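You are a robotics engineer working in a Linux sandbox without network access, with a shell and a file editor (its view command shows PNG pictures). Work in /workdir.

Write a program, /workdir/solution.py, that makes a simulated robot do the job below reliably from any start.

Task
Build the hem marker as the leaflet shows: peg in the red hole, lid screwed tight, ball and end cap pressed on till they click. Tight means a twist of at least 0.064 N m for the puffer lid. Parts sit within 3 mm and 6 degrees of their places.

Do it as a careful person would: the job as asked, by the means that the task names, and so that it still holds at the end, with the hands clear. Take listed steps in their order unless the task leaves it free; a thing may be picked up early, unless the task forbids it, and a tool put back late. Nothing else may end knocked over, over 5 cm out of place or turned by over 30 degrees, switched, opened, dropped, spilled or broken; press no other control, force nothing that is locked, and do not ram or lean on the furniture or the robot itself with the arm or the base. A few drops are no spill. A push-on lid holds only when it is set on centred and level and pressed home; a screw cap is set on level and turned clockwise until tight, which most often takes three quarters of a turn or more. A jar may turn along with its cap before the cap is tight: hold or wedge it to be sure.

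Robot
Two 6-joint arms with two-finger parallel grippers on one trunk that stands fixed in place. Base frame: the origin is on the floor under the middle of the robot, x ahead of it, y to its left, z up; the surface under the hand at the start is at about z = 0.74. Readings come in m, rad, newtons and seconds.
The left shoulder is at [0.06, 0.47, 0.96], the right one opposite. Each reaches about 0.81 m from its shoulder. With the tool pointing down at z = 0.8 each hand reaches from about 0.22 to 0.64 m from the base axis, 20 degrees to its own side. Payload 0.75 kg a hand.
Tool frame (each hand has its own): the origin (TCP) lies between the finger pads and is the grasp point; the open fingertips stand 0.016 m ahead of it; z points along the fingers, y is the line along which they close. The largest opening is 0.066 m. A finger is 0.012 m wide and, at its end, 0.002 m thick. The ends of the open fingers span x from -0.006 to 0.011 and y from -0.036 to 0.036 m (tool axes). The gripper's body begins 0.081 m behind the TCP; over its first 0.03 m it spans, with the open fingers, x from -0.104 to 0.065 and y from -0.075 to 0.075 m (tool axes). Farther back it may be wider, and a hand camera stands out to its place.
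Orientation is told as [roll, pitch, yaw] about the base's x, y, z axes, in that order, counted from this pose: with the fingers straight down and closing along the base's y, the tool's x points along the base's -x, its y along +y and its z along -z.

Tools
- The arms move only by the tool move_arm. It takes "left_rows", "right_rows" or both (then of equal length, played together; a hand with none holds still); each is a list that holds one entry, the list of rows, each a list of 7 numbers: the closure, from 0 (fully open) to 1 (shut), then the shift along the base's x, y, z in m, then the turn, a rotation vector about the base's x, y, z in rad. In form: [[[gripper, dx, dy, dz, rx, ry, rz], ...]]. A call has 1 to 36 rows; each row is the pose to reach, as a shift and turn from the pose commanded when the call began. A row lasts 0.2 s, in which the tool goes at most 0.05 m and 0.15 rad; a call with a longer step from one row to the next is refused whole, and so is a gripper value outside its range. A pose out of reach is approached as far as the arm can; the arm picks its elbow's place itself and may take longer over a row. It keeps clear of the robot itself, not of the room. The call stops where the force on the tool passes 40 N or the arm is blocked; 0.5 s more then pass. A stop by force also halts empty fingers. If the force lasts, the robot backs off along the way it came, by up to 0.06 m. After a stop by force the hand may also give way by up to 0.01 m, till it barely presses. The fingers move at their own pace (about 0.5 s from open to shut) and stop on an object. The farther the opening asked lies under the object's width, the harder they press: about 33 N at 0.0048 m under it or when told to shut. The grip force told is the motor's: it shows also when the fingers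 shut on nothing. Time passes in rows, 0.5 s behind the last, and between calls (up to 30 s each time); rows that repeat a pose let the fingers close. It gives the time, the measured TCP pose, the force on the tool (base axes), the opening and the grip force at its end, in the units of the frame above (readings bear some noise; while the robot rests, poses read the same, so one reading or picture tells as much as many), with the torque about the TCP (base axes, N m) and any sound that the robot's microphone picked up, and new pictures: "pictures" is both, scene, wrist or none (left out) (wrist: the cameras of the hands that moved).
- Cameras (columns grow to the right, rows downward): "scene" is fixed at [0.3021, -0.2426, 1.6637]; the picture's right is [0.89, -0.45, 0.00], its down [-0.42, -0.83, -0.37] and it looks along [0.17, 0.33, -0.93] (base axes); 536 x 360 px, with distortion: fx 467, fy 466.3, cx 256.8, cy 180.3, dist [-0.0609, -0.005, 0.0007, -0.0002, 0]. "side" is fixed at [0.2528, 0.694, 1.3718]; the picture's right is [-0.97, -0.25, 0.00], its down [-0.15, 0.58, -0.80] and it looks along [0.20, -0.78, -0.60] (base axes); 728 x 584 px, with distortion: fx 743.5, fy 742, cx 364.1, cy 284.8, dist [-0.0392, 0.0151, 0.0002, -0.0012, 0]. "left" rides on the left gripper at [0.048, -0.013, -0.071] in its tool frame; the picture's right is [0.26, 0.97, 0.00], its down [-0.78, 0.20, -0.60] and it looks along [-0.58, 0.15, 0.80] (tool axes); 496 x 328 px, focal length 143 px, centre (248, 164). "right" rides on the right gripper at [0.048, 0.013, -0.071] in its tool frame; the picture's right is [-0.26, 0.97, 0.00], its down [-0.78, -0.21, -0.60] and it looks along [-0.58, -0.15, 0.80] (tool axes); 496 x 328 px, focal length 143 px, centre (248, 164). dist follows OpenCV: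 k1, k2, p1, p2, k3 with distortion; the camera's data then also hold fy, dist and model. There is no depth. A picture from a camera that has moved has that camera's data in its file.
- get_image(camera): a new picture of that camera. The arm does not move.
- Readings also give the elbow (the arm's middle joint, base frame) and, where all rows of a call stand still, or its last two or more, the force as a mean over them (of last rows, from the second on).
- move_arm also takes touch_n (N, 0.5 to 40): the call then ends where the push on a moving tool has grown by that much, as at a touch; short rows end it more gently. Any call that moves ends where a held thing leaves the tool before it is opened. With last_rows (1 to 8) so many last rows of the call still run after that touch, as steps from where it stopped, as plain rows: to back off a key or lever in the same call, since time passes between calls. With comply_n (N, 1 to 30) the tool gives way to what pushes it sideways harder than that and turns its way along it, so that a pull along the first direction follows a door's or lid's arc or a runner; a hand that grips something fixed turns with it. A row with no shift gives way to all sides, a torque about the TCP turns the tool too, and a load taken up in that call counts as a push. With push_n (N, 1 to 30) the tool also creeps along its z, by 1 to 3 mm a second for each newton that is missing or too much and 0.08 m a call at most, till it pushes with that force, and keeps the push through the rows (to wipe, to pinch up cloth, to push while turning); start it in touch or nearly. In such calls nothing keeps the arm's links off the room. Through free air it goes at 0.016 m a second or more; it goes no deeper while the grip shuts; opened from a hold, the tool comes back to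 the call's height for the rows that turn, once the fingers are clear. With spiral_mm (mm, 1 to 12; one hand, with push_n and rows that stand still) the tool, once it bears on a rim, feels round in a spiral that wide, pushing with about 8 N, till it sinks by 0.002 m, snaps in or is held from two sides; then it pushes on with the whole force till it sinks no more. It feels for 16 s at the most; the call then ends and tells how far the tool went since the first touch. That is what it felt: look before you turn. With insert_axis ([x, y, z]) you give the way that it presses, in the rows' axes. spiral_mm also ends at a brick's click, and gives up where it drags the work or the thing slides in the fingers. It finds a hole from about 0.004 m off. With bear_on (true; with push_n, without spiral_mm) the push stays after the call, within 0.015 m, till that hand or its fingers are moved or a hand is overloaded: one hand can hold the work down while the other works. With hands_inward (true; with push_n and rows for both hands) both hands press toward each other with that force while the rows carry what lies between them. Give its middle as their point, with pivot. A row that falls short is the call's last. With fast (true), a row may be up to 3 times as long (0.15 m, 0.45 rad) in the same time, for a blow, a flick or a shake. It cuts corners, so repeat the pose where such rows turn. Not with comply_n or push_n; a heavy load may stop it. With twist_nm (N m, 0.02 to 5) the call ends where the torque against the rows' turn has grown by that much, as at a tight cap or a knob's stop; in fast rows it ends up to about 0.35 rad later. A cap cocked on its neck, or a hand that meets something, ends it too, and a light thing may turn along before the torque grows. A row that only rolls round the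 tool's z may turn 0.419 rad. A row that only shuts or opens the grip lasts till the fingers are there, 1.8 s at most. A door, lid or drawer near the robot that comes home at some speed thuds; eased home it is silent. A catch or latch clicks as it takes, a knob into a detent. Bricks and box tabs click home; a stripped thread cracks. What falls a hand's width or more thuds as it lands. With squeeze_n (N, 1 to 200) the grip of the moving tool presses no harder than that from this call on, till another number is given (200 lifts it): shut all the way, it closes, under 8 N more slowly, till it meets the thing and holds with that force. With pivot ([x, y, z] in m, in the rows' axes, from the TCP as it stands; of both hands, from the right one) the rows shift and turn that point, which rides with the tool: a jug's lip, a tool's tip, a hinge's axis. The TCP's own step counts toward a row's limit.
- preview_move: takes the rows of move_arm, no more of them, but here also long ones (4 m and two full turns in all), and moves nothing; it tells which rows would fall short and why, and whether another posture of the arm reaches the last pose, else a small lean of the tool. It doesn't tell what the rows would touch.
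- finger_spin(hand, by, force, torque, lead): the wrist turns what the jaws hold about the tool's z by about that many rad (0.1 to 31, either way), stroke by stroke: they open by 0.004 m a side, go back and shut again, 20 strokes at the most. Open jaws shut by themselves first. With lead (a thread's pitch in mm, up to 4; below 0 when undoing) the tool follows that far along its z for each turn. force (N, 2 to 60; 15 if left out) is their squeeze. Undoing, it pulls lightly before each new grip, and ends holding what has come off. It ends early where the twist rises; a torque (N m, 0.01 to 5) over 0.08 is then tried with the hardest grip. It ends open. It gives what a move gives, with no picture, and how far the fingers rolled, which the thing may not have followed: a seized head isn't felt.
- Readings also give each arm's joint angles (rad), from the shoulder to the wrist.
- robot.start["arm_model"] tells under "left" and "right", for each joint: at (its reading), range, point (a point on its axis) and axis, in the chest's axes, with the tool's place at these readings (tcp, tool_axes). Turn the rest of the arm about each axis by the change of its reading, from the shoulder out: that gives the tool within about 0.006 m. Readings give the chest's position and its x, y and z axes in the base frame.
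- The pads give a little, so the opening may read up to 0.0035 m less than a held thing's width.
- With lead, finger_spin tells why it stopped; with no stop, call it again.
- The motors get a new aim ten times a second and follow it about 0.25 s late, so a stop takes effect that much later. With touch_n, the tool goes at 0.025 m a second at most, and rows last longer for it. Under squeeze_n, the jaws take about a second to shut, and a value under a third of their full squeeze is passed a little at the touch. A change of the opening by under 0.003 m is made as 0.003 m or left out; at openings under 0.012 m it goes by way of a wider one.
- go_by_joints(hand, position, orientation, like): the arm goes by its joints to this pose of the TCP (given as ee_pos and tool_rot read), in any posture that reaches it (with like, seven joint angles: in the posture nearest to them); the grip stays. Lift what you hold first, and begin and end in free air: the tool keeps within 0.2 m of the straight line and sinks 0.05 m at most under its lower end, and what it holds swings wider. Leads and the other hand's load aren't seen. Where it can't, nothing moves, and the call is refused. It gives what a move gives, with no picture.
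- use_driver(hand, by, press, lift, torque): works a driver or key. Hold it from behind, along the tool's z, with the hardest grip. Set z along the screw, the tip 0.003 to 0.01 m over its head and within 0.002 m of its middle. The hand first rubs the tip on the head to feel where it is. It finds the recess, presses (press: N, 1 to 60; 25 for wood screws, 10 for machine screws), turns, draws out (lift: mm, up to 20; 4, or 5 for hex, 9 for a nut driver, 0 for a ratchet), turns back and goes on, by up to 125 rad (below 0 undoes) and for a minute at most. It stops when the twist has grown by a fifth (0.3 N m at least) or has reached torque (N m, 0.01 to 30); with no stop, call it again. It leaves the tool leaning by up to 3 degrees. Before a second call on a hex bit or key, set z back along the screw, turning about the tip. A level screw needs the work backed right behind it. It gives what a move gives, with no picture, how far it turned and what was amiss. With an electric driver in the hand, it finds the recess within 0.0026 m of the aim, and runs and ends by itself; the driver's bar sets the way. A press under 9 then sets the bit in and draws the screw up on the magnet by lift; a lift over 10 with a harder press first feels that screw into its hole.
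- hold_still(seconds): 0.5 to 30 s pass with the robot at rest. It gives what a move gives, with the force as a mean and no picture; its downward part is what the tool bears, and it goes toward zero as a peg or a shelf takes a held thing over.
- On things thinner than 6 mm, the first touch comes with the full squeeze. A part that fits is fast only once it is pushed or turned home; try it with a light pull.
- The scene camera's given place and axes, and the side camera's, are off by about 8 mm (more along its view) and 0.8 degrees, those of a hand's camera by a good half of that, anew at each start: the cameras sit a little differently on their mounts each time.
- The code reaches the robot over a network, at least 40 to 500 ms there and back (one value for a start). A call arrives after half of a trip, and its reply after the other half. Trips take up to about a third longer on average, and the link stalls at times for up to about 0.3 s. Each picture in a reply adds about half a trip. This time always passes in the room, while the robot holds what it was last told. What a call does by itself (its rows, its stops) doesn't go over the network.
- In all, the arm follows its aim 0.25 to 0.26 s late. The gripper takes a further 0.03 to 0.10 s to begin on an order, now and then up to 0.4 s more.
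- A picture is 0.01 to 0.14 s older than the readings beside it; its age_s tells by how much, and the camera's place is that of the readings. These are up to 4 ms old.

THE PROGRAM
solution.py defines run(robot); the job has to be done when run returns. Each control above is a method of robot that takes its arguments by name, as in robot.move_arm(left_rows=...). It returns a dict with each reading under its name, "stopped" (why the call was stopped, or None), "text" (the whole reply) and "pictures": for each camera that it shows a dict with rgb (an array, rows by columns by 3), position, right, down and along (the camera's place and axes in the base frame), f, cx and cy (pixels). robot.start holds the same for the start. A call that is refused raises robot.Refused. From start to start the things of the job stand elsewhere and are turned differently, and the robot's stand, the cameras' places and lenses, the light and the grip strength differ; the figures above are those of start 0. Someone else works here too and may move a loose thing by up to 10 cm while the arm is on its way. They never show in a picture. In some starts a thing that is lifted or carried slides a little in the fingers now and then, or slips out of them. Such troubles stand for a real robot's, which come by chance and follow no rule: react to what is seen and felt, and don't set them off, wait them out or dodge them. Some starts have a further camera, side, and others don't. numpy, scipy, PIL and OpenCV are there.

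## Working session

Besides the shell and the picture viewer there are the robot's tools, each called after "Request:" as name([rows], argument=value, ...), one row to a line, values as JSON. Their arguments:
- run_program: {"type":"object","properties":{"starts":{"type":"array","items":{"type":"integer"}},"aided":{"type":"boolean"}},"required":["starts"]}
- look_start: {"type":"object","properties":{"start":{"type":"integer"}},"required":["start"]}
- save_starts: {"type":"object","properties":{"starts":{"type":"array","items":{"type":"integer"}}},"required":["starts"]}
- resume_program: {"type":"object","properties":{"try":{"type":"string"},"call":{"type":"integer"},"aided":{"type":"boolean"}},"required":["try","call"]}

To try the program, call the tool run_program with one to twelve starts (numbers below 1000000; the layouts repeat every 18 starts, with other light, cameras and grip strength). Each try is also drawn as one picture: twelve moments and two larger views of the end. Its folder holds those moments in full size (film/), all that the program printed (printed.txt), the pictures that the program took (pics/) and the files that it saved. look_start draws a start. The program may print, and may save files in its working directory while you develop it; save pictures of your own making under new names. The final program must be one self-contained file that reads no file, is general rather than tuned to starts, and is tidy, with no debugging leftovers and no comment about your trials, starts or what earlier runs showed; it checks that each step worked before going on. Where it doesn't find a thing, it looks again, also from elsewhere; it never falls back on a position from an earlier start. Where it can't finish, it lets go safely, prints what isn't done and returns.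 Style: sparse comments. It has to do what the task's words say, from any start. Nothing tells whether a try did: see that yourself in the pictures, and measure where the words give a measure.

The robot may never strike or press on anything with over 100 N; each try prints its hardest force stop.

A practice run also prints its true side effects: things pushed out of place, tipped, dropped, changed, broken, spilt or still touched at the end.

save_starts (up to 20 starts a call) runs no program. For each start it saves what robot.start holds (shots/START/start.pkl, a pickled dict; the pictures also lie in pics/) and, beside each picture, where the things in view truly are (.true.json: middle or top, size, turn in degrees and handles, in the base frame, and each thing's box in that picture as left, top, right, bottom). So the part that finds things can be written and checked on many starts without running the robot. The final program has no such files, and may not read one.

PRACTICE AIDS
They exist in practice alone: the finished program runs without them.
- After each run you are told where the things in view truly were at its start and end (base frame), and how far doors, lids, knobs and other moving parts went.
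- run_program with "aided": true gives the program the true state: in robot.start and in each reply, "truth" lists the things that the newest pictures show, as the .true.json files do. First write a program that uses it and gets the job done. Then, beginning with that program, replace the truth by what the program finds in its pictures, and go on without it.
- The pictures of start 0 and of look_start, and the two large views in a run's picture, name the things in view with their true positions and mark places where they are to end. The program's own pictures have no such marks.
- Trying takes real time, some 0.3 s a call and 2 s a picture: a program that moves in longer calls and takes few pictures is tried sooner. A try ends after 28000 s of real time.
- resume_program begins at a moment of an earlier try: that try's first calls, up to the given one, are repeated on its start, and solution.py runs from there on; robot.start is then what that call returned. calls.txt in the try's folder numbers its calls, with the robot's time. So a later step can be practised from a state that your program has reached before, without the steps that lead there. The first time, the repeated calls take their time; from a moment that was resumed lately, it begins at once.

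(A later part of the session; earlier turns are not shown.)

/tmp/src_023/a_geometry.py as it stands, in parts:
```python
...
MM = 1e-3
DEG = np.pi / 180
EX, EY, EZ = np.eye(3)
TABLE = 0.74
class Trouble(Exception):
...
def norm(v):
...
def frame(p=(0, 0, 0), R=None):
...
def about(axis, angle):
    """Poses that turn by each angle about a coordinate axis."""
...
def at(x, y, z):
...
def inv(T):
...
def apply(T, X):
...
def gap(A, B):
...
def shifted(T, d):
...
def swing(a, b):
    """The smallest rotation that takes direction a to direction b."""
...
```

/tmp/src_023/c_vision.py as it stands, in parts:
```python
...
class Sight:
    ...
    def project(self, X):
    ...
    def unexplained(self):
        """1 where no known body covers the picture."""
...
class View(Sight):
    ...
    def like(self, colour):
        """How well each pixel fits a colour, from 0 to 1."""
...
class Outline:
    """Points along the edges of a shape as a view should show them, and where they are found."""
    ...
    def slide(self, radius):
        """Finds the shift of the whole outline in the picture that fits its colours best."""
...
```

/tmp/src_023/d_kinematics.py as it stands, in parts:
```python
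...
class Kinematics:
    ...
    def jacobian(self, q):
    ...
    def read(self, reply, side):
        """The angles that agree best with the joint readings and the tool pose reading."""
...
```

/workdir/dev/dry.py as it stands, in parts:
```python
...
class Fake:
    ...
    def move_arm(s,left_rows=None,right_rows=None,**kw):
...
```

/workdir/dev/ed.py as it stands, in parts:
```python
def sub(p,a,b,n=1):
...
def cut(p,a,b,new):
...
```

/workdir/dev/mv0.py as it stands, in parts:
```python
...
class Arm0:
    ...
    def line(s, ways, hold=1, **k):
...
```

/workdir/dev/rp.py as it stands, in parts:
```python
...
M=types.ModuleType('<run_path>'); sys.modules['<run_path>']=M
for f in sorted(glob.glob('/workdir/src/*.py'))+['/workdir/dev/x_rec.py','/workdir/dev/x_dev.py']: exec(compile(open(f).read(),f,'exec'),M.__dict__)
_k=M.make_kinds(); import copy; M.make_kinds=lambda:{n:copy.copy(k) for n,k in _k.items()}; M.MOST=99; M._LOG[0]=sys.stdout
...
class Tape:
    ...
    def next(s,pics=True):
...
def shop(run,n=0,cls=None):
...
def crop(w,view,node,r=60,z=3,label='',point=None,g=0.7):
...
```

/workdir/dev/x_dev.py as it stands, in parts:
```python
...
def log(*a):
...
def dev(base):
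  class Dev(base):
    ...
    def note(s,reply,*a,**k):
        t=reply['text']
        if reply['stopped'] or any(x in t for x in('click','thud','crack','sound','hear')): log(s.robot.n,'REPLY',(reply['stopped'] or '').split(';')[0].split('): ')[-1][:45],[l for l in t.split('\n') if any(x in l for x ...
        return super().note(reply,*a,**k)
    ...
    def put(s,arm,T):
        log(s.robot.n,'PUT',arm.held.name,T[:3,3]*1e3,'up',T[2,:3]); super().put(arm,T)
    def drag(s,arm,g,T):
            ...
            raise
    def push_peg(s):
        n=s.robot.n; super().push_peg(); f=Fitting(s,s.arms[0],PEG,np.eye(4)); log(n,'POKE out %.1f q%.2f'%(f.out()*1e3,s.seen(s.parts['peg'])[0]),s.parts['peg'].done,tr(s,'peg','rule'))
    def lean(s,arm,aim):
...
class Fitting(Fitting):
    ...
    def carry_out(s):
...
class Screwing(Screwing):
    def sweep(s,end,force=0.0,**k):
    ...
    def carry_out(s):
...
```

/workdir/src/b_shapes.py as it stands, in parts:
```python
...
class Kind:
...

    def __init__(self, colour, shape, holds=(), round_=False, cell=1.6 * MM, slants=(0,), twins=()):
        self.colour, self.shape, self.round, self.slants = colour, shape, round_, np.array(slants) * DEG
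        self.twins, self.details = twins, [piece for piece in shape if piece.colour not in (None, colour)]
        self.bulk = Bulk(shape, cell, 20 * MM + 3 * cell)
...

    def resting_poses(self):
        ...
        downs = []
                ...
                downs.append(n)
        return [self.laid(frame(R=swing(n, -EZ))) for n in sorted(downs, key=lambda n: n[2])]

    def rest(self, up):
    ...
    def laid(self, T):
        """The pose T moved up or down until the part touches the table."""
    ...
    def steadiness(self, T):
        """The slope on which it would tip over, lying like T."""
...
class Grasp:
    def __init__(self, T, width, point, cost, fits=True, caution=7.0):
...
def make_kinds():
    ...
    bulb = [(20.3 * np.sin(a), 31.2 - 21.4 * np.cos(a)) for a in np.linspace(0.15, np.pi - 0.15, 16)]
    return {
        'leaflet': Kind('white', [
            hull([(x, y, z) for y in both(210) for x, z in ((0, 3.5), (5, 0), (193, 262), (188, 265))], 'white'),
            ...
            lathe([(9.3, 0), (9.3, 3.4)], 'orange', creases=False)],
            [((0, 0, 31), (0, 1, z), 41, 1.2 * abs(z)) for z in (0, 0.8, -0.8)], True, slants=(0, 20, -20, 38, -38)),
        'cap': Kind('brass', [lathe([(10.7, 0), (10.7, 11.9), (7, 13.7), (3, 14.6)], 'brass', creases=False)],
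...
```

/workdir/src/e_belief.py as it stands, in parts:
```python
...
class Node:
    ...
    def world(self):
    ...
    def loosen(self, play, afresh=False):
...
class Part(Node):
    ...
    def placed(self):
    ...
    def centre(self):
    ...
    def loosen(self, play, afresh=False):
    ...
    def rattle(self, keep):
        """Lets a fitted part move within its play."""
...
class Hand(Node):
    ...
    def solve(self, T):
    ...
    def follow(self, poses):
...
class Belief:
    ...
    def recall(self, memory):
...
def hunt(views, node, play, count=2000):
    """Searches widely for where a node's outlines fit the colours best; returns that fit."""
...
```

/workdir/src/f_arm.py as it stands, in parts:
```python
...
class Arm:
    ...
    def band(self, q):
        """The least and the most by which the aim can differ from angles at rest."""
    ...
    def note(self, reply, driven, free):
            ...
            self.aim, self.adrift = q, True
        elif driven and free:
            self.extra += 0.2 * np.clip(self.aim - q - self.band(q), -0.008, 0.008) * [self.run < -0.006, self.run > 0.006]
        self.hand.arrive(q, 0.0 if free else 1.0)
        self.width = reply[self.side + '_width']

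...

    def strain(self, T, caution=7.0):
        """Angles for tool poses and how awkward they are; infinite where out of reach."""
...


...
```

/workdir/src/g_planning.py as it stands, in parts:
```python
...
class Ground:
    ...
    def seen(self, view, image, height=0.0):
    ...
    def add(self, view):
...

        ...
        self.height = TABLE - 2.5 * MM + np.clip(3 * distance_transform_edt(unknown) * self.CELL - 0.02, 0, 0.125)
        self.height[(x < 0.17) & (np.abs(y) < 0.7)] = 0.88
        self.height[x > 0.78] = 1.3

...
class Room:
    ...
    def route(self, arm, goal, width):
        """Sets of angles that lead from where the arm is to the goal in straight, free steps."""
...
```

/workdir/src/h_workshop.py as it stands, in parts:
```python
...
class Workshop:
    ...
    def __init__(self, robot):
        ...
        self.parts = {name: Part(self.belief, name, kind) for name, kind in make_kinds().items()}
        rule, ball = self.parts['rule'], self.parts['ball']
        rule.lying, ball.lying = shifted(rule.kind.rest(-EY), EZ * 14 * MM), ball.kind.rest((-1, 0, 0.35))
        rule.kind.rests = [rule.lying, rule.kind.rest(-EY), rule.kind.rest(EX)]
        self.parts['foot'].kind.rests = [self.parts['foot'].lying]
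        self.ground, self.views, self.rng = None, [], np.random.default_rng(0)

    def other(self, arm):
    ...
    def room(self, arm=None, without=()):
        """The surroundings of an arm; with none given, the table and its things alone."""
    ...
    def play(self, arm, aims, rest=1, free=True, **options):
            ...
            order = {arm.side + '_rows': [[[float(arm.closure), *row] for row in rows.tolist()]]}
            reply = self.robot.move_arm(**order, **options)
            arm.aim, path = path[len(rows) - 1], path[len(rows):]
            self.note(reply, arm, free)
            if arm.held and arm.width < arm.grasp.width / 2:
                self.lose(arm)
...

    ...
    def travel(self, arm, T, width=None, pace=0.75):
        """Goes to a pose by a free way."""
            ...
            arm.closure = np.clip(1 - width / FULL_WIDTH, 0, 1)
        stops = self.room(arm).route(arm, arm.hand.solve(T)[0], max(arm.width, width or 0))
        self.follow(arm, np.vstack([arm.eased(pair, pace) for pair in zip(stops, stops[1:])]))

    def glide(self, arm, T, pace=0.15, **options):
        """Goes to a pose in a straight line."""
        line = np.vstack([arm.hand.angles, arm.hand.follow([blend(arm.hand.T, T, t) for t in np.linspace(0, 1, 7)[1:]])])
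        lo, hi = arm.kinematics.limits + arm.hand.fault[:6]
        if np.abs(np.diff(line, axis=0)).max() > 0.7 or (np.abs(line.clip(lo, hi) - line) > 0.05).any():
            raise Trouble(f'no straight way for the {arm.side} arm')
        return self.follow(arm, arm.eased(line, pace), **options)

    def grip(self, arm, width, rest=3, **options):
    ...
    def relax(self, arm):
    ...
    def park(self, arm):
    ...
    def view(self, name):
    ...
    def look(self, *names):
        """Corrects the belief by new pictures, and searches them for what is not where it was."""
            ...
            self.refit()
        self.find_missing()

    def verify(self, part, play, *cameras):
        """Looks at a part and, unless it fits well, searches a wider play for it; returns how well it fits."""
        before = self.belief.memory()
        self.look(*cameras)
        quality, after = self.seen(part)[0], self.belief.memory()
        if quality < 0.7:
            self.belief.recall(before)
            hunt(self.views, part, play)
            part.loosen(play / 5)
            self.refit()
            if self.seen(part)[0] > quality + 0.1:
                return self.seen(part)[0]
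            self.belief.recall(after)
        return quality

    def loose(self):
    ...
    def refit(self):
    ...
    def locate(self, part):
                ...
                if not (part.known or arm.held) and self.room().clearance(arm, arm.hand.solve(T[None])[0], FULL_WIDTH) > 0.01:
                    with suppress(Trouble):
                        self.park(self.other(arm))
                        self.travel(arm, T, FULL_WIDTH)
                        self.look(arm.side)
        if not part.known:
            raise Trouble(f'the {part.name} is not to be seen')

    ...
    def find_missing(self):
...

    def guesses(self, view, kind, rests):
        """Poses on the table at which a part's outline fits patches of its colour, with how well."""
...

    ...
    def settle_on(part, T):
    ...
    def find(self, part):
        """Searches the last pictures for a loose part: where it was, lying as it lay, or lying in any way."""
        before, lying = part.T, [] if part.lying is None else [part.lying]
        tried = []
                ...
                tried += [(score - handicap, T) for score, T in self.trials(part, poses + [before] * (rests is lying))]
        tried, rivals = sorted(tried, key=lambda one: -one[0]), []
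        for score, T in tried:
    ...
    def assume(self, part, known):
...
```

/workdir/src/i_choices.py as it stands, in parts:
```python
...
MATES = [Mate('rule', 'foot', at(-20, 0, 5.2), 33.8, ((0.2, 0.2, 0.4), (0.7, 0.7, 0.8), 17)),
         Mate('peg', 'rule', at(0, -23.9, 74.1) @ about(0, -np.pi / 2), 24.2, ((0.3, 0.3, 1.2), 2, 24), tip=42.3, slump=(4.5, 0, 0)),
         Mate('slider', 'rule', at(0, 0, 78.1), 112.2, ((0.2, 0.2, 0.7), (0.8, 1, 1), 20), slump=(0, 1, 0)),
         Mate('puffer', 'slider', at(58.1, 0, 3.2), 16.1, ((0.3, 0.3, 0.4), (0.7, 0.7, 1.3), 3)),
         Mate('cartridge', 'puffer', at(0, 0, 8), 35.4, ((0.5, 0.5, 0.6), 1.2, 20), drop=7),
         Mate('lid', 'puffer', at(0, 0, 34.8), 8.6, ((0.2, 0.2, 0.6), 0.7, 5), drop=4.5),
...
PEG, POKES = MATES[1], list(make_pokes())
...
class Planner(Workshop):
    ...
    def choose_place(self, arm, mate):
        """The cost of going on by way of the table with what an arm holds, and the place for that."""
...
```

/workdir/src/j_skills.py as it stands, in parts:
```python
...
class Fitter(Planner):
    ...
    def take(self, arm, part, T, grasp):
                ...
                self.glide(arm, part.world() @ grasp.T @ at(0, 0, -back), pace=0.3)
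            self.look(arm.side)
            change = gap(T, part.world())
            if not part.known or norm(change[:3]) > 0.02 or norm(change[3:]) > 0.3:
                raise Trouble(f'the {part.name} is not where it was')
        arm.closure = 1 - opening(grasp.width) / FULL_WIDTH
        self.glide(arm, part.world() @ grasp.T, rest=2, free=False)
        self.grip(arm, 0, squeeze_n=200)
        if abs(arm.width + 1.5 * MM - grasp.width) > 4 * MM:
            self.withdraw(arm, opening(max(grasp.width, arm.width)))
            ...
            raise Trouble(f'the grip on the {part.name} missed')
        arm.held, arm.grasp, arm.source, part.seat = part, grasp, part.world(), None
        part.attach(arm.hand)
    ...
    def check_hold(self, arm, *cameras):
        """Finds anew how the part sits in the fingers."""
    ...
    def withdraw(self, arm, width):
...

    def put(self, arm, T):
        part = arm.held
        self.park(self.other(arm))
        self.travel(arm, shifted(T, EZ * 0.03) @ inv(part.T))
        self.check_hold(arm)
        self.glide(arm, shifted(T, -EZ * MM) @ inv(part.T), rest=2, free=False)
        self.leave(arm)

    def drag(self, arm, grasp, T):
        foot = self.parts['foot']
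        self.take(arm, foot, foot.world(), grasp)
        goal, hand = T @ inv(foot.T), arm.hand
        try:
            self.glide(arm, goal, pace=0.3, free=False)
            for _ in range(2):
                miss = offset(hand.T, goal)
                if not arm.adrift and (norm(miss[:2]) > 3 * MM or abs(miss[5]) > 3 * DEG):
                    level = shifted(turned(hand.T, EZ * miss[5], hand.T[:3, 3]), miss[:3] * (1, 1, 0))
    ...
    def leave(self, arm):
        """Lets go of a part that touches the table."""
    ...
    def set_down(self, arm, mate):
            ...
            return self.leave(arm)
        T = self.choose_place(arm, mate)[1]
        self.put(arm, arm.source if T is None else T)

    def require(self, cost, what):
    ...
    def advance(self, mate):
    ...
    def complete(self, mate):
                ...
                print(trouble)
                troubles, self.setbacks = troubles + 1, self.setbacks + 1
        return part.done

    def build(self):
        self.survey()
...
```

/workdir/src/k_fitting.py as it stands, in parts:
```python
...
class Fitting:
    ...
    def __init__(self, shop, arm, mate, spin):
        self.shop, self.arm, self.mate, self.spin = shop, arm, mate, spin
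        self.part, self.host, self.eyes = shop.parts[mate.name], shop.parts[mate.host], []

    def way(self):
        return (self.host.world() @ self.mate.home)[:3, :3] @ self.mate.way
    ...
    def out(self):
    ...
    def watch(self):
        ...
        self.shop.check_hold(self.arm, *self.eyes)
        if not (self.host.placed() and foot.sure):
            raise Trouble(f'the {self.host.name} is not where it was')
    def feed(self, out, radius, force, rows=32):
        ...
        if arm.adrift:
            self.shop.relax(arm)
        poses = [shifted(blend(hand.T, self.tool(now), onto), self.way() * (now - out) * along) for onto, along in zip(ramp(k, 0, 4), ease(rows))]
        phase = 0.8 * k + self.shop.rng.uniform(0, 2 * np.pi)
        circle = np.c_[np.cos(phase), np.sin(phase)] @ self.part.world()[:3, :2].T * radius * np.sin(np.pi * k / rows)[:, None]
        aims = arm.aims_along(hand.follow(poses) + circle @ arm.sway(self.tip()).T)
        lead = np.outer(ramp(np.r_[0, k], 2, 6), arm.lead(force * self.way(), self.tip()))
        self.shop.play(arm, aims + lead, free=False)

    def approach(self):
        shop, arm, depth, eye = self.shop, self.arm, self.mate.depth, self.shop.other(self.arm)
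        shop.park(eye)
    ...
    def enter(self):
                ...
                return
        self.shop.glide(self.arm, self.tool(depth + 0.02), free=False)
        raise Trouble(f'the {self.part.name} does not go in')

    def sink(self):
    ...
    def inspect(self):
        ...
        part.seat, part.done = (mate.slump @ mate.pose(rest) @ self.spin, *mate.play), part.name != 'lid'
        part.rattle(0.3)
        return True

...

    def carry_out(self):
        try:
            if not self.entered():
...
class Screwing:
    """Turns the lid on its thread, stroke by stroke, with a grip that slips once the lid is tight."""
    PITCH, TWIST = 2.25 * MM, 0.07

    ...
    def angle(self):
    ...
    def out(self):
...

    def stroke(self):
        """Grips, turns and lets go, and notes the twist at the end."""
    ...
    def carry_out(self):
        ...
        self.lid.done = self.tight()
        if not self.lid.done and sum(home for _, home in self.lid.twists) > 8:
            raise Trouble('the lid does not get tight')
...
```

```bash
cd /workdir && cat dev/ed.py && cp -r src old/src_024 && python3 - <<'E'
import sys; sys.path.insert(0,'dev')
from ed import *
# shapes
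sub('src/b_shapes.py',"""    def __init__(self, colour, shape, holds=(), round_=False, cell=1.6 * MM, slants=(0,), twins=()):
        self.colour, self.shape, self.round, self.slants = colour, shape, round_, np.array(slants) * DEG
""","""    def __init__(self, colour, shape, holds=(), round_=False, cell=1.6 * MM, slants=(0,), twins=(), give=0.0, swings=np.eye(4)[None]):
        self.colour, self.shape, self.round, self.slants = colour, shape, round_, np.array(slants) * DEG
        self.give, self.swings = give, swings
""")
sub('src/b_shapes.py',"""        return [self.laid(frame(R=swing(n, -EZ))) for n in sorted(downs, key=lambda n: n[2])]
""","""        rests = [self.laid(frame(R=swing(n, -EZ))) for n in sorted(downs, key=lambda n: n[2])]
        return [T for T in rests if self.steadiness(T) > 0.1]
""")
sub('src/b_shapes.py',"""    return {
        'leaflet'""","""    rolls = about(2, np.arange(19) * 2.4) @ about(1, 8 * DEG * np.sqrt(np.arange(19)))
    return {
        'leaflet'""")
sub('src/b_shapes.py',"""True, slants=(0, 20, -20, 38, -38)),""","""True, slants=(0, 20, -20, 38, -38),
            give=4 * MM, swings=at(0, 0, 31) @ rolls @ about(2, -np.arange(19) * 2.4) @ at(0, 0, -31)),""")
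# workshop
sub('src/h_workshop.py',"""        rule.lying, ball.lying = shifted(rule.kind.rest(-EY), EZ * 14 * MM), ball.kind.rest((-1, 0, 0.35))
        rule.kind.rests = [rule.lying, rule.kind.rest(-EY), rule.kind.rest(EX)]
""","""        rule.kind.rests = [shifted(rule.kind.rest(-EY), EZ * 14 * MM), rule.kind.rest(-EY), rule.kind.rest(EX)]
        ball.kind.rests = [ball.kind.laid(about(1, tilt * DEG)) for tilt in (90, 70, 0, 120)]
        rule.lying, ball.lying = rule.kind.rests[0], ball.kind.rests[0]
""")
sub('src/h_workshop.py',"""            reply = self.robot.move_arm(**order, **options)
""","""            reply = self.robot.move_arm(**order, **options)
            if 'out of reach' in reply['text']:
                reply = {**reply, 'stopped': reply['stopped'] or 'out of reach'}
""")
sub('src/h_workshop.py',"""        stops = self.room(arm).route(arm, arm.hand.solve(T)[0], max(arm.width, width or 0))
""","""        goal, reach = arm.hand.solve(T)
        if reach > 0.595 or not arm.allows(goal):
            raise Trouble(f'out of reach of the {arm.side} arm')
        stops = self.room(arm).route(arm, goal, max(arm.width, width or 0))
""")
sub('src/h_workshop.py',"""        lo, hi = arm.kinematics.limits + arm.hand.fault[:6]
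        if np.abs(np.diff(line, axis=0)).max() > 0.7 or (np.abs(line.clip(lo, hi) - line) > 0.05).any():
""","""        if np.abs(np.diff(line, axis=0)).max() > 0.7 or not arm.allows(line[1:]):
""")
sub('src/f_arm.py',"""    def strain(self, T""","""    def allows(self, angles):
        lo, hi = self.kinematics.limits + self.hand.fault[:6]
        return ((angles > lo - 0.02) & (angles < hi + 0.02)).all()

    def strain(self, T""")
sub('src/f_arm.py',"""        elif driven and free:
            self.extra""","""        elif driven and free:
            self.adrift |= norm(self.kinematics.jacobian(q)[:3] @ (self.aim - q - self.band(q).mean(0))) > 0.015
            self.extra""")
sub('src/g_planning.py',"(x < 0.17) & (np.abs(y) < 0.7)] = 0.88","(x < 0.2) & (np.abs(y) < 0.7)] = 0.88")
sub('src/h_workshop.py',"""        self.find_missing()

    def verify(""","""        self.find_missing()
        for part in self.loose():
            part.sure |= part.known and self.seen(part)[0] > 0.8 and self.seen(part)[1] > 30

    def verify(""")
sub('src/h_workshop.py',"""        quality, after = self.seen(part)[0], self.belief.memory()
        if quality < 0.7:
            self.belief.recall(before)
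            hunt(self.views, part, play)
            part.loosen(play / 5)
            self.refit()
            if self.seen(part)[0] > quality + 0.1:
                return self.seen(part)[0]
            self.belief.recall(after)
        return quality
""","""
        def search():
            self.belief.recall(before)
            tried = []
            for part.T in part.T @ part.kind.swings:
                tried.append((hunt(self.views, part, play, 2000 // len(part.kind.swings) + 200), part.T))
            part.T = max(tried, key=lambda one: one[0])[1]
            part.loosen(play / 5)

        return self.improve(part, search)

    def reconsider(self, part):
        \"\"\"Unless a loose part fits the last pictures well, tries whether it lies in another way.\"\"\"
        def search():
            part.lying = None
            self.find(part)

        self.improve(part, search)

    def improve(self, part, search):
        quality, memory, outlines = self.seen(part)[0], self.belief.memory(), self.outlines
        if quality < 0.8:
            search()
            self.refit()
            if self.seen(part)[0] < quality + 0.1:
                self.belief.recall(memory)
                self.outlines = outlines
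        return self.seen(part)[0]
""")
# skills
sub('src/j_skills.py',"""            self.look(arm.side)
            change = gap(T, part.world())
""","""            self.look(arm.side)
            if part in self.loose() and part.known:
                self.reconsider(part)
            change = gap(T, part.world())
""")
sub('src/j_skills.py',"""        if abs(arm.width + 1.5 * MM - grasp.width) > 4 * MM:""","""        if abs(arm.width + 1.5 * MM + part.kind.give - grasp.width) > 4 * MM + part.kind.give / 2:""")
sub('src/j_skills.py',"part, grasp, part.world(), None","part, grasp, arm.hand.T, None")
cut('src/j_skills.py',"    def put(self, arm, T):","    def drag(",'''    def put(self, arm, T):
        """Lays the held part down at a pose or, with none given, where it was taken."""
        part = arm.held

        def tool():
            if T is not None:
                return T @ inv(part.T)
            back = arm.source @ part.T
            return shifted(arm.source, EZ * max((part.kind.laid(back) - back)[2, 3], 0))

        self.park(self.other(arm))
        self.travel(arm, shifted(tool(), EZ * 0.03))
        self.check_hold(arm)
        self.glide(arm, shifted(tool(), -EZ * MM), rest=2, free=False)
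        self.leave(arm)

''')
sub('src/j_skills.py',"""        T = self.choose_place(arm, mate)[1]
        self.put(arm, arm.source if T is None else T)
""","""        with suppress(Trouble):
            self.put(arm, self.choose_place(arm, mate)[1])
        if arm.held:
            self.put(arm, None)
""")
sub('src/j_skills.py',"""                troubles, self.setbacks = troubles + 1, self.setbacks + 1
""","""                troubles, self.setbacks = troubles + 1, self.setbacks + 1
                for arm in self.arms:
                    arm.adrift |= not arm.held
""")
# fitting
sub('src/k_fitting.py',"""shop.parts[mate.host], []
""","""shop.parts[mate.host], []
        self.site = self.host.world()
""")
sub('src/k_fitting.py',"""        if not (self.host.placed() and foot.sure):""","""        if not self.host.placed() or norm(gap(self.site, self.host.world()) * np.repeat([1, 0.08], 3)) > 0.02:""")
sub('src/k_fitting.py',"""        shop.relax(arm)
        self.watch()

    def release""","""        shop.relax(arm)
        if not self.part.clicked:
            self.back_out('does not click')
        self.watch()

    def back_out(self, why):
        self.shop.glide(self.arm, shifted(self.arm.hand.T, self.way() * (self.out() - self.mate.depth - 0.02)), free=False)
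        raise Trouble(f'the {self.part.name} {why}')

    def release""")
sub('src/k_fitting.py',"""        self.shop.glide(self.arm, self.tool(depth + 0.02), free=False)
        raise Trouble(f'the {self.part.name} does not go in')
""","""        self.back_out('does not go in')
""")
E
grep -n "def gap" -A4 src/a_geometry.py; grep -n "def about" -A12 src/a_geometry.py
```

```text
def sub(p,a,b,n=1):
    p='/workdir/'+p; s=open(p).read(); assert a in s,(p,a); open(p,'w').write(s.replace(a,b) if n==0 else s.replace(a,b,n))
def cut(p,a,b,new):
    p='/workdir/'+p; s=open(p).read(); i=s.index(a); j=s.index(b,i) if b else len(s); open(p,'w').write(s[:i]+new+s[j:])
87:def gap(A, B):
88-    D = inv(A) @ B
89-    return np.r_[D[:3, 3], rotvec(D[:3, :3])]
90-
91-
59:def about(axis, angle):
60-    """Poses that turn by each angle about a coordinate axis."""
61-    angle = np.asarray(angle, float)
62-    T = np.zeros(angle.shape + (4, 4))
63-    i, j = (axis + 1) % 3, (axis + 2) % 3
64-    T[..., axis, axis] = T[..., 3, 3] = 1
65-    T[..., i, i] = T[..., j, j] = np.cos(angle)
66-    T[..., j, i] = np.sin(angle)
67-    T[..., i, j] = -T[..., j, i]
68-    return T
69-
70-
71-def at(x, y, z):
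```

```bash
cd /workdir && python3 - <<'E'
import sys; sys.path.insert(0,'dev')
from ed import *
sub('src/k_fitting.py',"    PITCH, TWIST = 2.25 * MM, 0.07","    THREAD, STEP, TWIST = 4 * np.pi, 13 * DEG, 0.07")
cut('src/k_fitting.py',"    def stroke(self):","    def carry_out(self):\n        \"\"\"Makes two",'''    def left(self):
        """The angle still to go by the strokes so far; below zero once the grip should slip."""
        return self.THREAD - sum(angle for angle, _ in self.lid.twists)

    def gripped(self):
        return abs(self.arm.width + MM - self.grasp.width) < 3 * MM

    def stroke(self):
        """Grips, turns and lets go. At the thread's end it goes by small steps and notes the twist after each."""
        shop, arm, lid = self.shop, self.arm, self.lid
        shop.look(arm.side)
        shop.glide(arm, self.tool(0), free=False)
        shop.grip(arm, 0, squeeze_n=13 if self.left() > -1 else 18)
        if not self.gripped():
            shop.withdraw(arm, self.wide)
            raise Trouble('the grip on the lid missed')
        goal = 0
        while goal < self.span and self.gripped() and not self.tight():
            begin, left = self.angle(), max(self.left(), 0)
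            goal = min(goal + left + self.STEP, self.span)
            reply = self.sweep(goal, 1.0, twist_nm=2 * self.TWIST)
            lid.twists.append((self.angle() - begin, np.inf if reply['stopped'] else reply[arm.side + '_wrist_torque'][2]))
            down = -EZ * self.mate.drop * min(self.angle() - begin, left) / self.THREAD
            lid.T, lid.seat = shifted(lid.T, down), (shifted(lid.seat[0], down), *lid.seat[1:])
        shop.grip(arm, self.wide, squeeze_n=200)

    def tight(self):
        """Whether the lid is down, and has twice needed a twist beyond that of running on or has long ceased to follow."""
        if self.left() > 0 or self.out() > 1.5 * MM:
            return False
        angles, twists = np.array(self.lid.twists).T
        home = np.cumsum(angles) > self.THREAD
        running = np.median(twists[~home & np.isfinite(twists)].tolist() or [np.inf])
        return (twists[home] >= running + self.TWIST).sum() >= 2 or self.left() < -self.THREAD / 2

''')
sub('src/k_fitting.py',"sum(home for _, home in self.lid.twists) > 8:","self.left() < -self.THREAD / 2:")
sub('src/k_fitting.py',"""        part.rattle(0.3)
""","""        part.twists = []
        part.rattle(0.3)
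""")
sub('dev/x_dev.py',"'stroke %d/%d'".replace("'s","'   s"),"'   stroke left %d'%(s.left()/DEG),'%d/%d'")
sub('dev/x_dev.py',"log(s.robot.n,'PUT',arm.held.name,T[:3,3]*1e3,'up',T[2,:3]);","log(s.robot.n,'PUT',arm.held.name,*(['back'] if T is None else [T[:3,3]*1e3,'up',T[2,:3]]));")
sub('dev/x_dev.py',"""    def push_peg(s):
        n=s.robot.n; super().push_peg(); f=Fitting(s,s.arms[0],PEG,np.eye(4)); log(n,'POKE out %.1f q%.2f'%(f.out()*1e3,s.seen(s.parts['peg'])[0]),""","""    def improve(s,part,search):
        q,T=s.seen(part)[0],part.world(); r=super().improve(part,search)
        if r>q+0.05: log(s.robot.n,'IMPROVED',part.name,'%.2f->%.2f'%(q,r),gap(T,part.world())*np.r_[[1e3]*3,[1/DEG]*3])
        return r
    def push_peg(s):
        n=s.robot.n; super().push_peg(); f=Fitting(s,s.arms[0],PEG,np.eye(4)); log(n,'POKE out %.1f'%(f.out()*1e3),""")
sub('dev/x_dev.py',"""        t=reply['text']
""","""        t=reply['text']; arm=a[0]
        if not reply['stopped'] and (len(a)<2 or a[1]):
            q=arm.kinematics.read(reply,arm.side); d=norm(arm.kinematics.jacobian(q)[:3]@(arm.aim-q-arm.band(q).mean(0)))
            if d>0.011: log(s.robot.n,'DRIFT %.0f'%(d*1e3))
""")
E
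cat dev/dry.py | head -70; sed -n 40,80p dev/rp.py
```

```text
"""dry run of the whole program on true layouts with an ideal arm: python3 dev/dry.py [-m] [-v] starts…   (-m: someone moves a part)"""
import sys,os,time,pickle,io,contextlib,traceback
sys.path.insert(0,'/workdir/dev')
from rp import *
from truth import truepose, shots_truth
class Fake:
    class Refused(Exception): pass
    def __init__(s,i): s.start=pickle.load(open(f'/workdir/shots/{i}/start.pkl','rb')); s.w=None; s.clock=0; s.n=0; s.rng=np.random.default_rng(i); s.truth={}; s.expect=0; s.pics=0
    def bind(s,w):
        s.w=w; s.q={a.side:a.hand.q.copy() for a in w.arms}; s.cmd={a.side:a.kinematics.tool(a.aim) for a in w.arms}; s.aim={a.side:a.aim for a in w.arms}; s.width={a.side:a.width for a in w.arms}
    def reply(s,text=''):
        o={'clock':s.clock,'stopped':None,'text':text,'pictures':{}}; s.n+=1; lid=s.w.parts['lid']
        tq=0.25 if lid.seat and lid.seat[0][2,3]<0.0352 else 0.05
        for a in s.w.arms:
            K,d=a.kinematics,a.side; T=K.tool(s.q[d]); j=np.zeros(7); j[JOINTS]=(s.q[d]-K.zero)*K.sign
            o.update({d+'_ee_pos':T[:3,3],d+'_tool_rot':told_pose(T)['orientation'],d+'_joint angles':j,d+'_width':s.width[d],d+'_wrist_force':[0,0,0],d+'_wrist_torque':[0,0,tq],d+'_grasp_force':0})
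        s.last=o; return o
    def move_arm(s,left_rows=None,right_rows=None,**kw):
        for a,rows in zip(s.w.arms,(left_rows,right_rows)):
            if rows:
                d=a.side; T0=last=s.cmd[d]; assert 1<=len(rows[0])<=36
                for r in np.array(rows[0]):
                    T=frame(T0[:3,3]+r[1:4],turn(r[4:])@T0[:3,:3]); o=offset(last,T); assert norm(o[:3])<=0.05 and norm(o[3:])<=0.15,o; last=T
                    s.aim[d]=s.aim[d]+wrap(a.kinematics.solve(T)[0]-s.aim[d]); lo,hi=a.band(s.q[d]); s.q[d]=np.clip(s.q[d],s.aim[d]-hi,s.aim[d]-lo); s.clock+=0.2
                s.cmd[d]=T; s.width[d]=0.066*(1-r[0]) if r[0]<1 else max(s.expect-0.001,0)
        return s.reply('click' if s.rng.random()<0.3 else '')
    def go_by_joints(s,hand,position,orientation,like):
        a=s.w.arms[hand=='right']; s.cmd[hand]=read_pose({'x_tool_rot':orientation,'x_ee_pos':position},'x'); s.aim[hand]=a.kinematics.zero+a.kinematics.sign*np.array(like)[JOINTS]
        return s.reply()
    def get_image(s,camera): return {'pictures':{camera:s.start['pictures'][camera]}}
M.hunt=lambda *a,**k:0.5
M.Fitting=M.Fitting.__mro__[1]; M.Screwing=M.Screwing.__mro__[1]
fs=lambda T:'%d,%d,%d'%(T[0,3]*1e3,T[1,3]*1e3,heading(T[:,0])/DEG)
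class Dry(M.Fitter):
    victim=None
    def say(s,t):
        s.out.append(t)
        if '-v' in sys.argv: print(t,flush=True)
    def look(s,*names): s.views=[]; s.outlines=[]; s.robot.pics+=len(names); [setattr(p,'known',True) for p in s.parts.values()]
    def seen(s,p): return 0.9,100
    def survey(s):
        s.ground=Ground(M.Fitter.view(s,'scene')); truth=shots_truth(s.i)
        for n,p in s.parts.items():
            t=truth.get(NM[n]); p.known=p.sure=True
            if t: p.T=truepose(M.__dict__,n,t)
            elif n=='leaflet': p.T=frame((0.68,0,TABLE))
            elif n=='rest': p.T=s.parts['rule'].T@at(0,20,95)@about(0,np.pi/2)
            else: raise RuntimeError('no truth for '+n)
        s.parts['rest'].T=s.parts['rule'].T@at(0,20,95)@about(0,np.pi/2)
        for a in s.arms: s.anchor(a,a.kinematics.solve(a.home)[0]); s.play(a,[a.aim])
        s.say('foot '+fs(s.parts['foot'].T))
    def take(s,arm,part,T,g):
        rng=s.robot.rng; s.robot.expect=g.width
        if part.name==s.victim:
            s.victim=None; c=part.centre()
            for _ in range(300):
                a=rng.uniform(0,7); P=shifted(turned(part.T,EZ*rng.uniform(-.6,.6),c),rng.uniform(0.04,0.1)*np.r_[np.cos(a),np.sin(a),0])
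                if s.leeway(part,P[None])[0]>0.008: part.T=part.kind.laid(P); s.say('MOVED(%s)'%fs(P)); raise Trouble('moved')
        s.say('%s%s%d'%(part.name[:3]+':' ,arm.side[0].upper(),round(np.arccos(-(T@g.T)[2,2])/DEG))); super().take(arm,part,T,g)
        if part.name!='foot': part.move(part.play((0.8,0.15,0.8),(0.3,1.5,0.3),arm.hand.T[:3,:3],apply(part.world(),g.point))@rng.normal(size=6))
    def drag(s,arm,g,T):
        rng=s.robot.rng; super().drag(arm,g,T); f=s.parts['foot']; f.move(f.sliding(2,1.5)@rng.normal(size=6)); s.say('>'+fs(f.T))
    def put(s,arm,T): s.say('put'); super().put(arm,T)
    def choose_lookout(s,*a):
        if '-l' in sys.argv:
            T=super().choose_lookout(*a)
            if T is None: s.say('NOEYE')
            return T
    def choose_touch(s,*a):
        r=super().choose_touch(*a); s.touch=r; return r
def shop(run,n=0,cls=None):
    r=Tape(run,n); cls=cls or M.dev(M.Fitter)
    w=M.load_state(f'{r.dir}/state_{n}.pkl',cls,r) if n else cls(r)
    r.w=w; return w
def crop(w,view,node,r=60,z=3,label='',point=None,g=0.7):
    u=view.project(node.centre() if point is None else point); im=TR.overlay(M.__dict__,view,w.outlines,(u[0]-r,u[1]-r,u[0]+r,u[1]+r),s=z,g=g)
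    cv2.putText(im,label,(3,14),0,0.5,(255,255,0)); return im
```

```bash
cd /workdir && python3 - <<'E'
import sys; sys.path.insert(0,'dev')
from ed import *
cut('src/h_workshop.py',"        rule, ball = self.parts['rule']","        self.ground, self.views","")
sub('src/b_shapes.py',"    return {\n        'leaflet'","    kinds = {\n        'leaflet'")
s=open('src/b_shapes.py').read().rstrip('\n')
s+='''
    foot, rule, ball = kinds['foot'], kinds['rule'], kinds['ball']
    foot.rests = foot.rests[:1]
    rule.rests = [shifted(rule.rest(-EY), EZ * 14 * MM), rule.rest(-EY), rule.rest(EX)]
    ball.rests = [ball.laid(about(1, tilt * DEG)) for tilt in (90, 70, 0, 120)]
    return kinds
'''
open('src/b_shapes.py','w').write(s)
E
cd dev; cat > /tmp/t.py <<'E'
import sys; sys.path.insert(0,'/workdir/dev')
from rp import *
run,n,name=sys.argv[1],int(sys.argv[2]),sys.argv[3]
w=shop(run,n); t=time.time()
try:
    for _ in range(int(sys.argv[4])):
        try: w.advance(next(m for m in MATES if m.name==name))
        except Trouble: pass
except End: pass
print(time.time()-t)
E
grep STATE ../runs/024_start36/dev.txt | tail -12 | tr '\n' ' ';  grep STATE ../runs/024_start38/dev.txt | tail -14 | tr '\n' ' '; grep STATE ../runs/024_start37/dev.txt | tr '\n' ' '
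```

```text
STATE 571 lid STATE 581 lid STATE 592 lid STATE 602 ball STATE 612 ball STATE 643 ball STATE 654 ball STATE 664 ball STATE 692 ball STATE 708 cap STATE 718 cap STATE 743 cap STATE 333 lid STATE 350 lid STATE 360 lid STATE 377 lid STATE 387 lid STATE 404 lid STATE 414 lid STATE 424 lid STATE 434 ball STATE 445 ball STATE 477 ball STATE 487 cap STATE 496 cap STATE 508 cap STATE 26 rule STATE 41 rule STATE 52 rule STATE 74 peg STATE 82 peg STATE 88 peg STATE 94 peg STATE 100 peg 
```

```bash
cd /workdir/dev; python3 /tmp/t.py 024_start36 602 ball 1 2>&1 | cut -c1-150;  python3 /tmp/t.py 024_start36 612 ball 1 2>&1 | cut -c1-150 | head -14; python3 /tmp/t.py 024_start38 496 cap 1 2>&1 | cut -c1-150; python3 /tmp/t.py 024_start37 74 peg 2 2>&1 | cut -c1-150
```

```text
STATE 602 ball
604 look s foo 0.93/183 rul 0.88/46 sli 0.74/81 puf 0.78/43 lid 0.95/39 bal 0.94/33
604 PICK ball right z [ 0.4  0.5 -0.8] at [ 621.6 -112.8  749.2] t 1550 cpu 7
606 look r rul 0.94/68 sli 1.00/16 bal 0.68/77
608 look r rul 0.95/65 bal 0.72/90
612 look r foo 0.98/127 bal 0.67/79
612 IMPROVED ball 0.67->0.83 [  7.2  -6.3  -0.   -7.6 -14.   -8.7]
612 held [  0.8   1.4  -1.2   3.5   6.3 -18.1] width 38.2
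5.423027515411377
STATE 612 ball
612 FIT ball right tool z [ 0.7  0.4 -0.6]
613 DRIFT 15
614 look r foo 0.84/180 rul 0.89/122 peg 1.00/15 sli 0.80/130 bal 0.61/79
614 IMPROVED ball 0.61->0.75 [ 11.2   7.9   3.6  15.3 -21.4  -1.3]
614    ball seen side [13.4 -1. ] past -25.3 out 33.1 slant [-9.8 25.5  0.1]
615 DRIFT 281
617 look r l foo 0.92/490 rul 0.88/202 peg 0.93/46 sli 0.90/330 puf 0.91/112 lid 0.96/96 bal 0.74/195
617    ball seen side [12.4 -0.5] past -20.9 out 28.7 slant [-7.1 22.3  0.1]
618 DRIFT 28
618 DRIFT 81
620 look r l foo 0.91/490 rul 0.92/219 peg 0.87/47 sli 0.90/326 puf 0.86/116 lid 0.93/97 bal 0.87/185
620    ball seen side [12.2 -2.4] past -4.6 out 12.4 slant [-8.3 22.1 -0. ]
621 anchor [-0.3  0.4 -9.1] None
STATE 496 cap
497 anchor [ 0.4 -0.9 -0.8] None
499 look s foo 0.96/160 rul 0.92/33 sli 0.92/60 puf 0.92/26 lid 0.84/18 bal 1.00/25
499 PICK cap right z [ 0.1  0.  -1. ] at [ 515.5 -148.3  750.7] t 1378 cpu 4
502 look r foo 0.94/329 rul 0.93/42 cap 0.58/36
504 look r foo 0.91/242 cap 0.52/44
507 DRIFT 11
508 look r foo 0.95/333 rul 1.00/20 sli 0.99/30 cap 0.64/38
508 IMPROVED cap 0.64->0.92 [ -5.2   1.1   3.7   2.6 -18.8  -0.6]
508 held [  8.4   0.6  -7.2  -0.8 -24.1   2.1] width 20.3
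2.0526649951934814
STATE 74 peg
79 look s foo 0.96/232 rul 0.97/65 peg 0.89/17 sli 0.83/122 puf 0.86/76 lid 0.99/31 bal 1.00/32
79 PICK peg left z [-0.4 -0.1 -0.9] at [388.5 270.3 782.3] t 209 cpu 4
82 look l foo 0.96/324 rul 0.95/49 peg 0.95/78 sli 0.97/538 puf 0.83/54 bal 0.97/27
82 TROUBLE the peg is not where it was peg [393 273 761] y26 t0
STATE 82 peg
85 look s foo 0.97/232 rul 0.96/64 peg 0.79/23 sli 0.85/122 puf 0.86/76 lid 0.99/31 bal 1.00/32
85 PICK peg left z [-0.  -0.7 -0.7] at [397.  276.2 740. ] t 231 cpu 9
86 DRIFT 181
88 look l foo 0.96/255 rul 1.00/29 peg 0.94/78 sli 0.98/531 puf 0.91/31 car 0.97/46 lid 0.71/37
89 anchor [-80.3 173.1 183.8] None
90 DRIFT 292
90 DRIFT 421
90 DRIFT 420
94 look l foo 0.97/223 rul 0.92/16 peg 0.99/77 sli 0.95/517 puf 0.96/25 car 0.97/43 lid 0.72/35
95 anchor [-84.8 176.7 186.8] None
96 DRIFT 43
96 TROUBLE the grip on the peg missed peg [393 273 761] y26 t0
6.262723684310913
```

```bash
cd /workdir/dev; cat > /tmp/t2.py <<'E'
import sys; sys.path.insert(0,'/workdir/dev')
from rp import *
run,n,name=sys.argv[1],int(sys.argv[2]),sys.argv[3]
class D(M.dev(M.Fitter)):
    def trials(s,part,poses):
        r=super().trials(part,poses); print('  trials',len(poses),*['%.2f%s%s'%(sc,(T[:3,3]*1e3).astype(int),T[:3,2].round(1)) for sc,T in sorted(r,key=lambda o:-o[0])[:7]],sep='\n     '); return r
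    def merit(s,part,T):
        r=super().merit(part,T); print('  merit %.2f'%r,(T[:3,3]*1e3).astype(int),T[:3,2].round(1)); return r
    def find(s,part):
        print('find',part.name,(part.T[:3,3]*1e3).astype(int),part.T[:3,2].round(1)); r=super().find(part); print('->',r,(part.T[:3,3]*1e3).astype(int),part.T[:3,2].round(1)); return r
    def reconsider(s,p): super().reconsider(p); print(s.seen(p)); raise End
w=shop(run,n,D); t=time.time()
try: w.advance(next(m for m in MATES if m.name==name))
except End: pass
E
python3 /tmp/t2.py 024_start36 602 ball 2>&1 | cut -c1-150; python3 /tmp/t2.py 024_start38 496 cap 2>&1 | cut -c1-150
```

```text
STATE 602 ball
find ball [ 654 -147  747] [-0.9  0.2  0.4]
  trials
     6
     0.77[ 621 -113  749][ 0.2 -0.9  0.4]
     0.76[ 621 -113  749][ 0.2 -0.9  0.4]
     0.60[ 654 -148  747][-0.9  0.2  0.4]
     0.58[ 655 -144  749][-0.9  0.1  0.4]
     0.57[ 655 -133  749][-0.9 -0.3  0.4]
     0.57[ 654 -150  749][-0.9  0.3  0.4]
-> True [ 621 -113  749] [ 0.2 -0.9  0.4]
604 look s foo 0.93/183 rul 0.88/46 sli 0.74/81 puf 0.78/43 lid 0.95/39 bal 0.94/33
604 PICK ball right z [ 0.4  0.5 -0.8] at [ 621.6 -112.8  749.2] t 1550 cpu 9
606 look r rul 0.94/68 sli 1.00/16 bal 0.68/77
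find ball [ 621 -112  750] [ 0.2 -0.9  0.3]
  trials
     1
     0.56[ 627 -112  750][ 0.  -0.9  0.3]
-> True [ 621 -112  750] [ 0.2 -0.9  0.3]
(np.float64(0.6843264713046417), np.float64(77.55512731967191))
STATE 496 cap
497 anchor [ 0.4 -0.9 -0.8] None
find cap [ 507 -148  770] [-0.  0.  1.]
  trials
     1
  trials
     9
     0.65[ 514 -152  750][-0.9  0.4  0. ]
     0.65[ 514 -149  750][-1.  -0.1  0. ]
     0.65[ 512 -154  750][-0.7  0.7  0. ]
     0.65[ 504 -145  750][ 0.6 -0.8  0. ]
     0.64[ 513 -147  750][-0.9 -0.5  0. ]
     0.64[ 505 -144  750][ 0.5 -0.9  0. ]
     0.64[ 510 -155  750][-0.4  0.9  0. ]
  merit 0.85 [ 514 -152  750] [-0.9  0.4  0. ]
  merit 0.88 [ 514 -149  750] [-1.  -0.1  0. ]
  merit 0.85 [ 512 -154  750] [-0.7  0.7  0. ]
  merit 0.82 [ 504 -145  750] [ 0.6 -0.8  0. ]
-> True [ 514 -149  750] [-1.  -0.1  0. ]
499 look s foo 0.96/160 rul 0.92/33 sli 0.92/60 puf 0.92/26 lid 0.84/18 bal 1.00/25
499 PICK cap right z [ 0.1  0.  -1. ] at [ 515.5 -148.3  750.7] t 1378 cpu 4
502 look r foo 0.94/329 rul 0.93/42 cap 0.58/36
find cap [ 515 -149  750] [-1.  -0.1 -0. ]
  trials
     1
     0.59[ 514 -149  750][-1.  -0.1 -0. ]
-> True [ 515 -149  750] [-1.  -0.1 -0. ]
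(np.float64(0.5770966101976273), np.float64(36.58721281866279))
```

```bash
cd /workdir && python3 - <<'E'
import sys; sys.path.insert(0,'dev')
from ed import *
cut('src/h_workshop.py',"        before, lying = part.T, [] if","        tried, rivals = sorted(",'''        before, tried = part.T, []
        for rests, handicap in [([part.lying], 0)] * (part.lying is not None) + [(part.kind.rests, 0.1)]:
            if max([score for score, _ in tried] + [0]) < 0.45:
                self.assume(part, False)
                poses = [T for view in self.views for rest in rests for _, T in self.guesses(view, part.kind, rest)[:3 + 2 // len(rests)]]
                self.assume(part, True)
                tried += [(score - handicap * bool(tried), T) for score, T in self.trials(part, poses + [before] * (not tried))]
''')
cut('src/h_workshop.py',"    def guesses(self, view, kind, rests):","    def trials(",'''    def guesses(self, view, kind, rest):
        """Poses on the table at which a part's outline fits patches of its colour, with how well."""
        middle, eye, found = apply(rest, kind.weight_centre), view.camera.world()[:3, 3], []
        size = (sum(getattr(piece, 'volume', 0) for piece in kind.shape) ** (1 / 3)) / self.ground.CELL
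        top = self.ground.seen(view, view.like(kind.colour) * view.unexplained(), middle[2] - TABLE) * self.ground.top
        if kind.bulk.radius > 0.08:
            blobs = cv2.GaussianBlur(top, (0, 0), 1.5 * size) * 3
        else:
            blobs = cv2.GaussianBlur(top, (0, 0), 0.4 * size) - 0.6 * cv2.GaussianBlur(top, (0, 0), 1.2 * size)
        peaks = np.argwhere((blobs == cv2.dilate(blobs, np.ones((7, 7)))) & (blobs > max(0.08, 0.45 * blobs.max())))
        turns = 1 if kind.round and abs(rest[2, 2]) > 0.99 else int(np.clip(kind.bulk.radius / (2.2 * MM), 16, 40))
        for i, j in sorted(peaks, key=lambda peak: -blobs[tuple(peak)])[:3]:
            spot = np.r_[self.ground.GRID[i, j, :2], middle[2]]
            scale = view.f[0] / norm(spot - eye)
            for T in frame(spot) @ about(2, np.arange(turns) * 2 * np.pi / turns) @ shifted(rest, -middle):
                outline = Outline(view, kind.shape, T)
                score = outline.slide(max(3, scale * (6 * MM + 0.2 * kind.bulk.radius)))
                if score > 0.1:
                    uv = view.project(spot) + outline.target[0] - outline.uv[0]
                    ray = view.camera.world()[:3, :3] @ np.r_[(uv - view.c) / view.f, 1]
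                    found.append((score, shifted(T, eye + ray * (spot[2] - eye[2]) / ray[2] - spot)))
        return sorted(found, key=lambda guess: -guess[0])

''')
E
cd dev; python3 /tmp/t2.py 024_start36 602 ball 2>&1 | cut -c1-150 | tail -18; python3 /tmp/t2.py 024_start38 496 cap 2>&1 | cut -c1-150
```

```text
606 look r rul 0.94/68 sli 1.00/16 bal 0.68/77
find ball [ 621 -112  750] [ 0.2 -0.9  0.3]
  trials
     11
     0.63[ 644 -115  760][-0.5 -0.8  0. ]
     0.63[ 654 -130  749][-0.9 -0.4  0.3]
     0.62[ 650 -120  760][-0.7 -0.7  0. ]
     0.60[ 617 -112  760][ 0.3 -0.9  0. ]
     0.56[ 627 -112  750][ 0.  -0.9  0.3]
     0.52[ 624 -112  749][ 0.1 -0.9  0.3]
     0.51[ 600 -146  776][ 0.9  0.1 -0.5]
  merit 0.83 [ 644 -115  760] [-0.5 -0.8  0. ]
  merit 0.84 [ 654 -130  749] [-0.9 -0.4  0.3]
  merit 0.79 [ 617 -112  760] [ 0.3 -0.9  0. ]
  merit 0.83 [ 627 -112  750] [ 0.  -0.9  0.3]
-> True [ 654 -130  749] [-0.9 -0.4  0.3]
606 IMPROVED ball 0.68->0.84 [ -8.4 -28.3  23.2   1.3  94.5 123.8]
(np.float64(0.8440035885247517), np.float64(69.1688811084062))
STATE 496 cap
497 anchor [ 0.4 -0.9 -0.8] None
find cap [ 507 -148  770] [-0.  0.  1.]
  trials
     6
     0.65[ 512 -154  750][-0.7  0.7  0. ]
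     0.64[ 510 -150  740][0. 0. 1.]
     0.64[ 509 -150  754][ 0.  0. -1.]
     0.64[ 513 -147  750][-0.9 -0.5  0. ]
     0.64[ 510 -155  750][-0.4  0.9  0. ]
  merit 0.85 [ 512 -154  750] [-0.7  0.7  0. ]
  merit 0.82 [ 510 -150  740] [0. 0. 1.]
  merit 0.86 [ 509 -150  754] [ 0.  0. -1.]
  merit 0.97 [ 513 -147  750] [-0.9 -0.5  0. ]
-> True [ 513 -147  750] [-0.9 -0.5  0. ]
499 look s foo 0.96/160 rul 0.92/33 sli 0.92/60 puf 0.92/26 lid 0.84/18 bal 1.00/25
499 PICK cap right z [ 0.1  0.1 -1. ] at [ 514.7 -145.7  750.7] t 1378 cpu 4
500 DRIFT 196
502 look r foo 0.94/329 rul 0.93/41 cap 0.62/36
find cap [ 515 -147  750] [-0.9 -0.4 -0. ]
  trials
     10
     0.84[ 509 -149  754][ 0.  0. -1.]
     0.82[ 508 -149  740][0. 0. 1.]
     0.59[ 514 -150  750][-1.  0.  0.]
     0.59[ 514 -152  750][-0.9  0.4  0. ]
     0.58[ 514 -147  750][-0.9 -0.4 -0. ]
     0.58[ 513 -147  750][-0.9 -0.4  0. ]
     0.00[434 150 740][0. 0. 1.]
  merit 0.80 [ 509 -149  754] [ 0.  0. -1.]
  merit 0.85 [ 508 -149  740] [0. 0. 1.]
-> True [ 508 -149  740] [0. 0. 1.]
502 IMPROVED cap 0.62->0.85 [-10.7  -0.4   6.9 -19.5  90.3 -17.9]
(np.float64(0.8473260327408709), np.float64(36.22175837327959))
```

```bash
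cd /workdir/dev; cat > /tmp/t3.py <<'E'
import sys; sys.path.insert(0,'/workdir/dev')
from rp import *
run,n,name=sys.argv[1],int(sys.argv[2]),sys.argv[3]; ims=[]
class D(M.dev(M.Fitter)):
    def merit(s,part,T):
        m=s.belief.memory(); s.settle_on(part,T); s.refit(); v=s.views[0]
        ims.append(crop(s,v,part,45,4,'%.2f %s'%(s.seen(part)[0],part.world()[:3,2].round(2)))); s.belief.recall(m)
        return super().merit(part,T)
    def reconsider(s,p):
        ims.clear(); super().reconsider(p); v=s.views[0]; u=v.project(p.centre()).astype(int); k=(v.like(p.kind.colour)*255).astype(np.uint8)
        k=cv2.warpAffine(k,np.array([[4,0,180-4*u[0]],[0,4,180-4*u[1]]],float),(360,360)); ims.append(np.dstack([k]*3)); raise End
w=shop(run,n,D); t=time.time()
try: w.advance(next(m for m in MATES if m.name==name))
except End: pass
cv2.imwrite('/workdir/v/a.png',np.hstack([cv2.resize(i,(360,360)) for i in ims])[...,::-1])
E
python3 /tmp/t3.py 024_start36 602 ball 2>&1 | tail -3
```

```text
604 PICK ball right z [ 0.4  0.5 -0.8] at [ 621.6 -112.8  749.2] t 1550 cpu 6
606 look r rul 0.94/68 sli 1.00/16 bal 0.68/77
606 IMPROVED ball 0.68->0.84 [ -8.4 -28.3  23.2   1.3  94.5 123.8]
```

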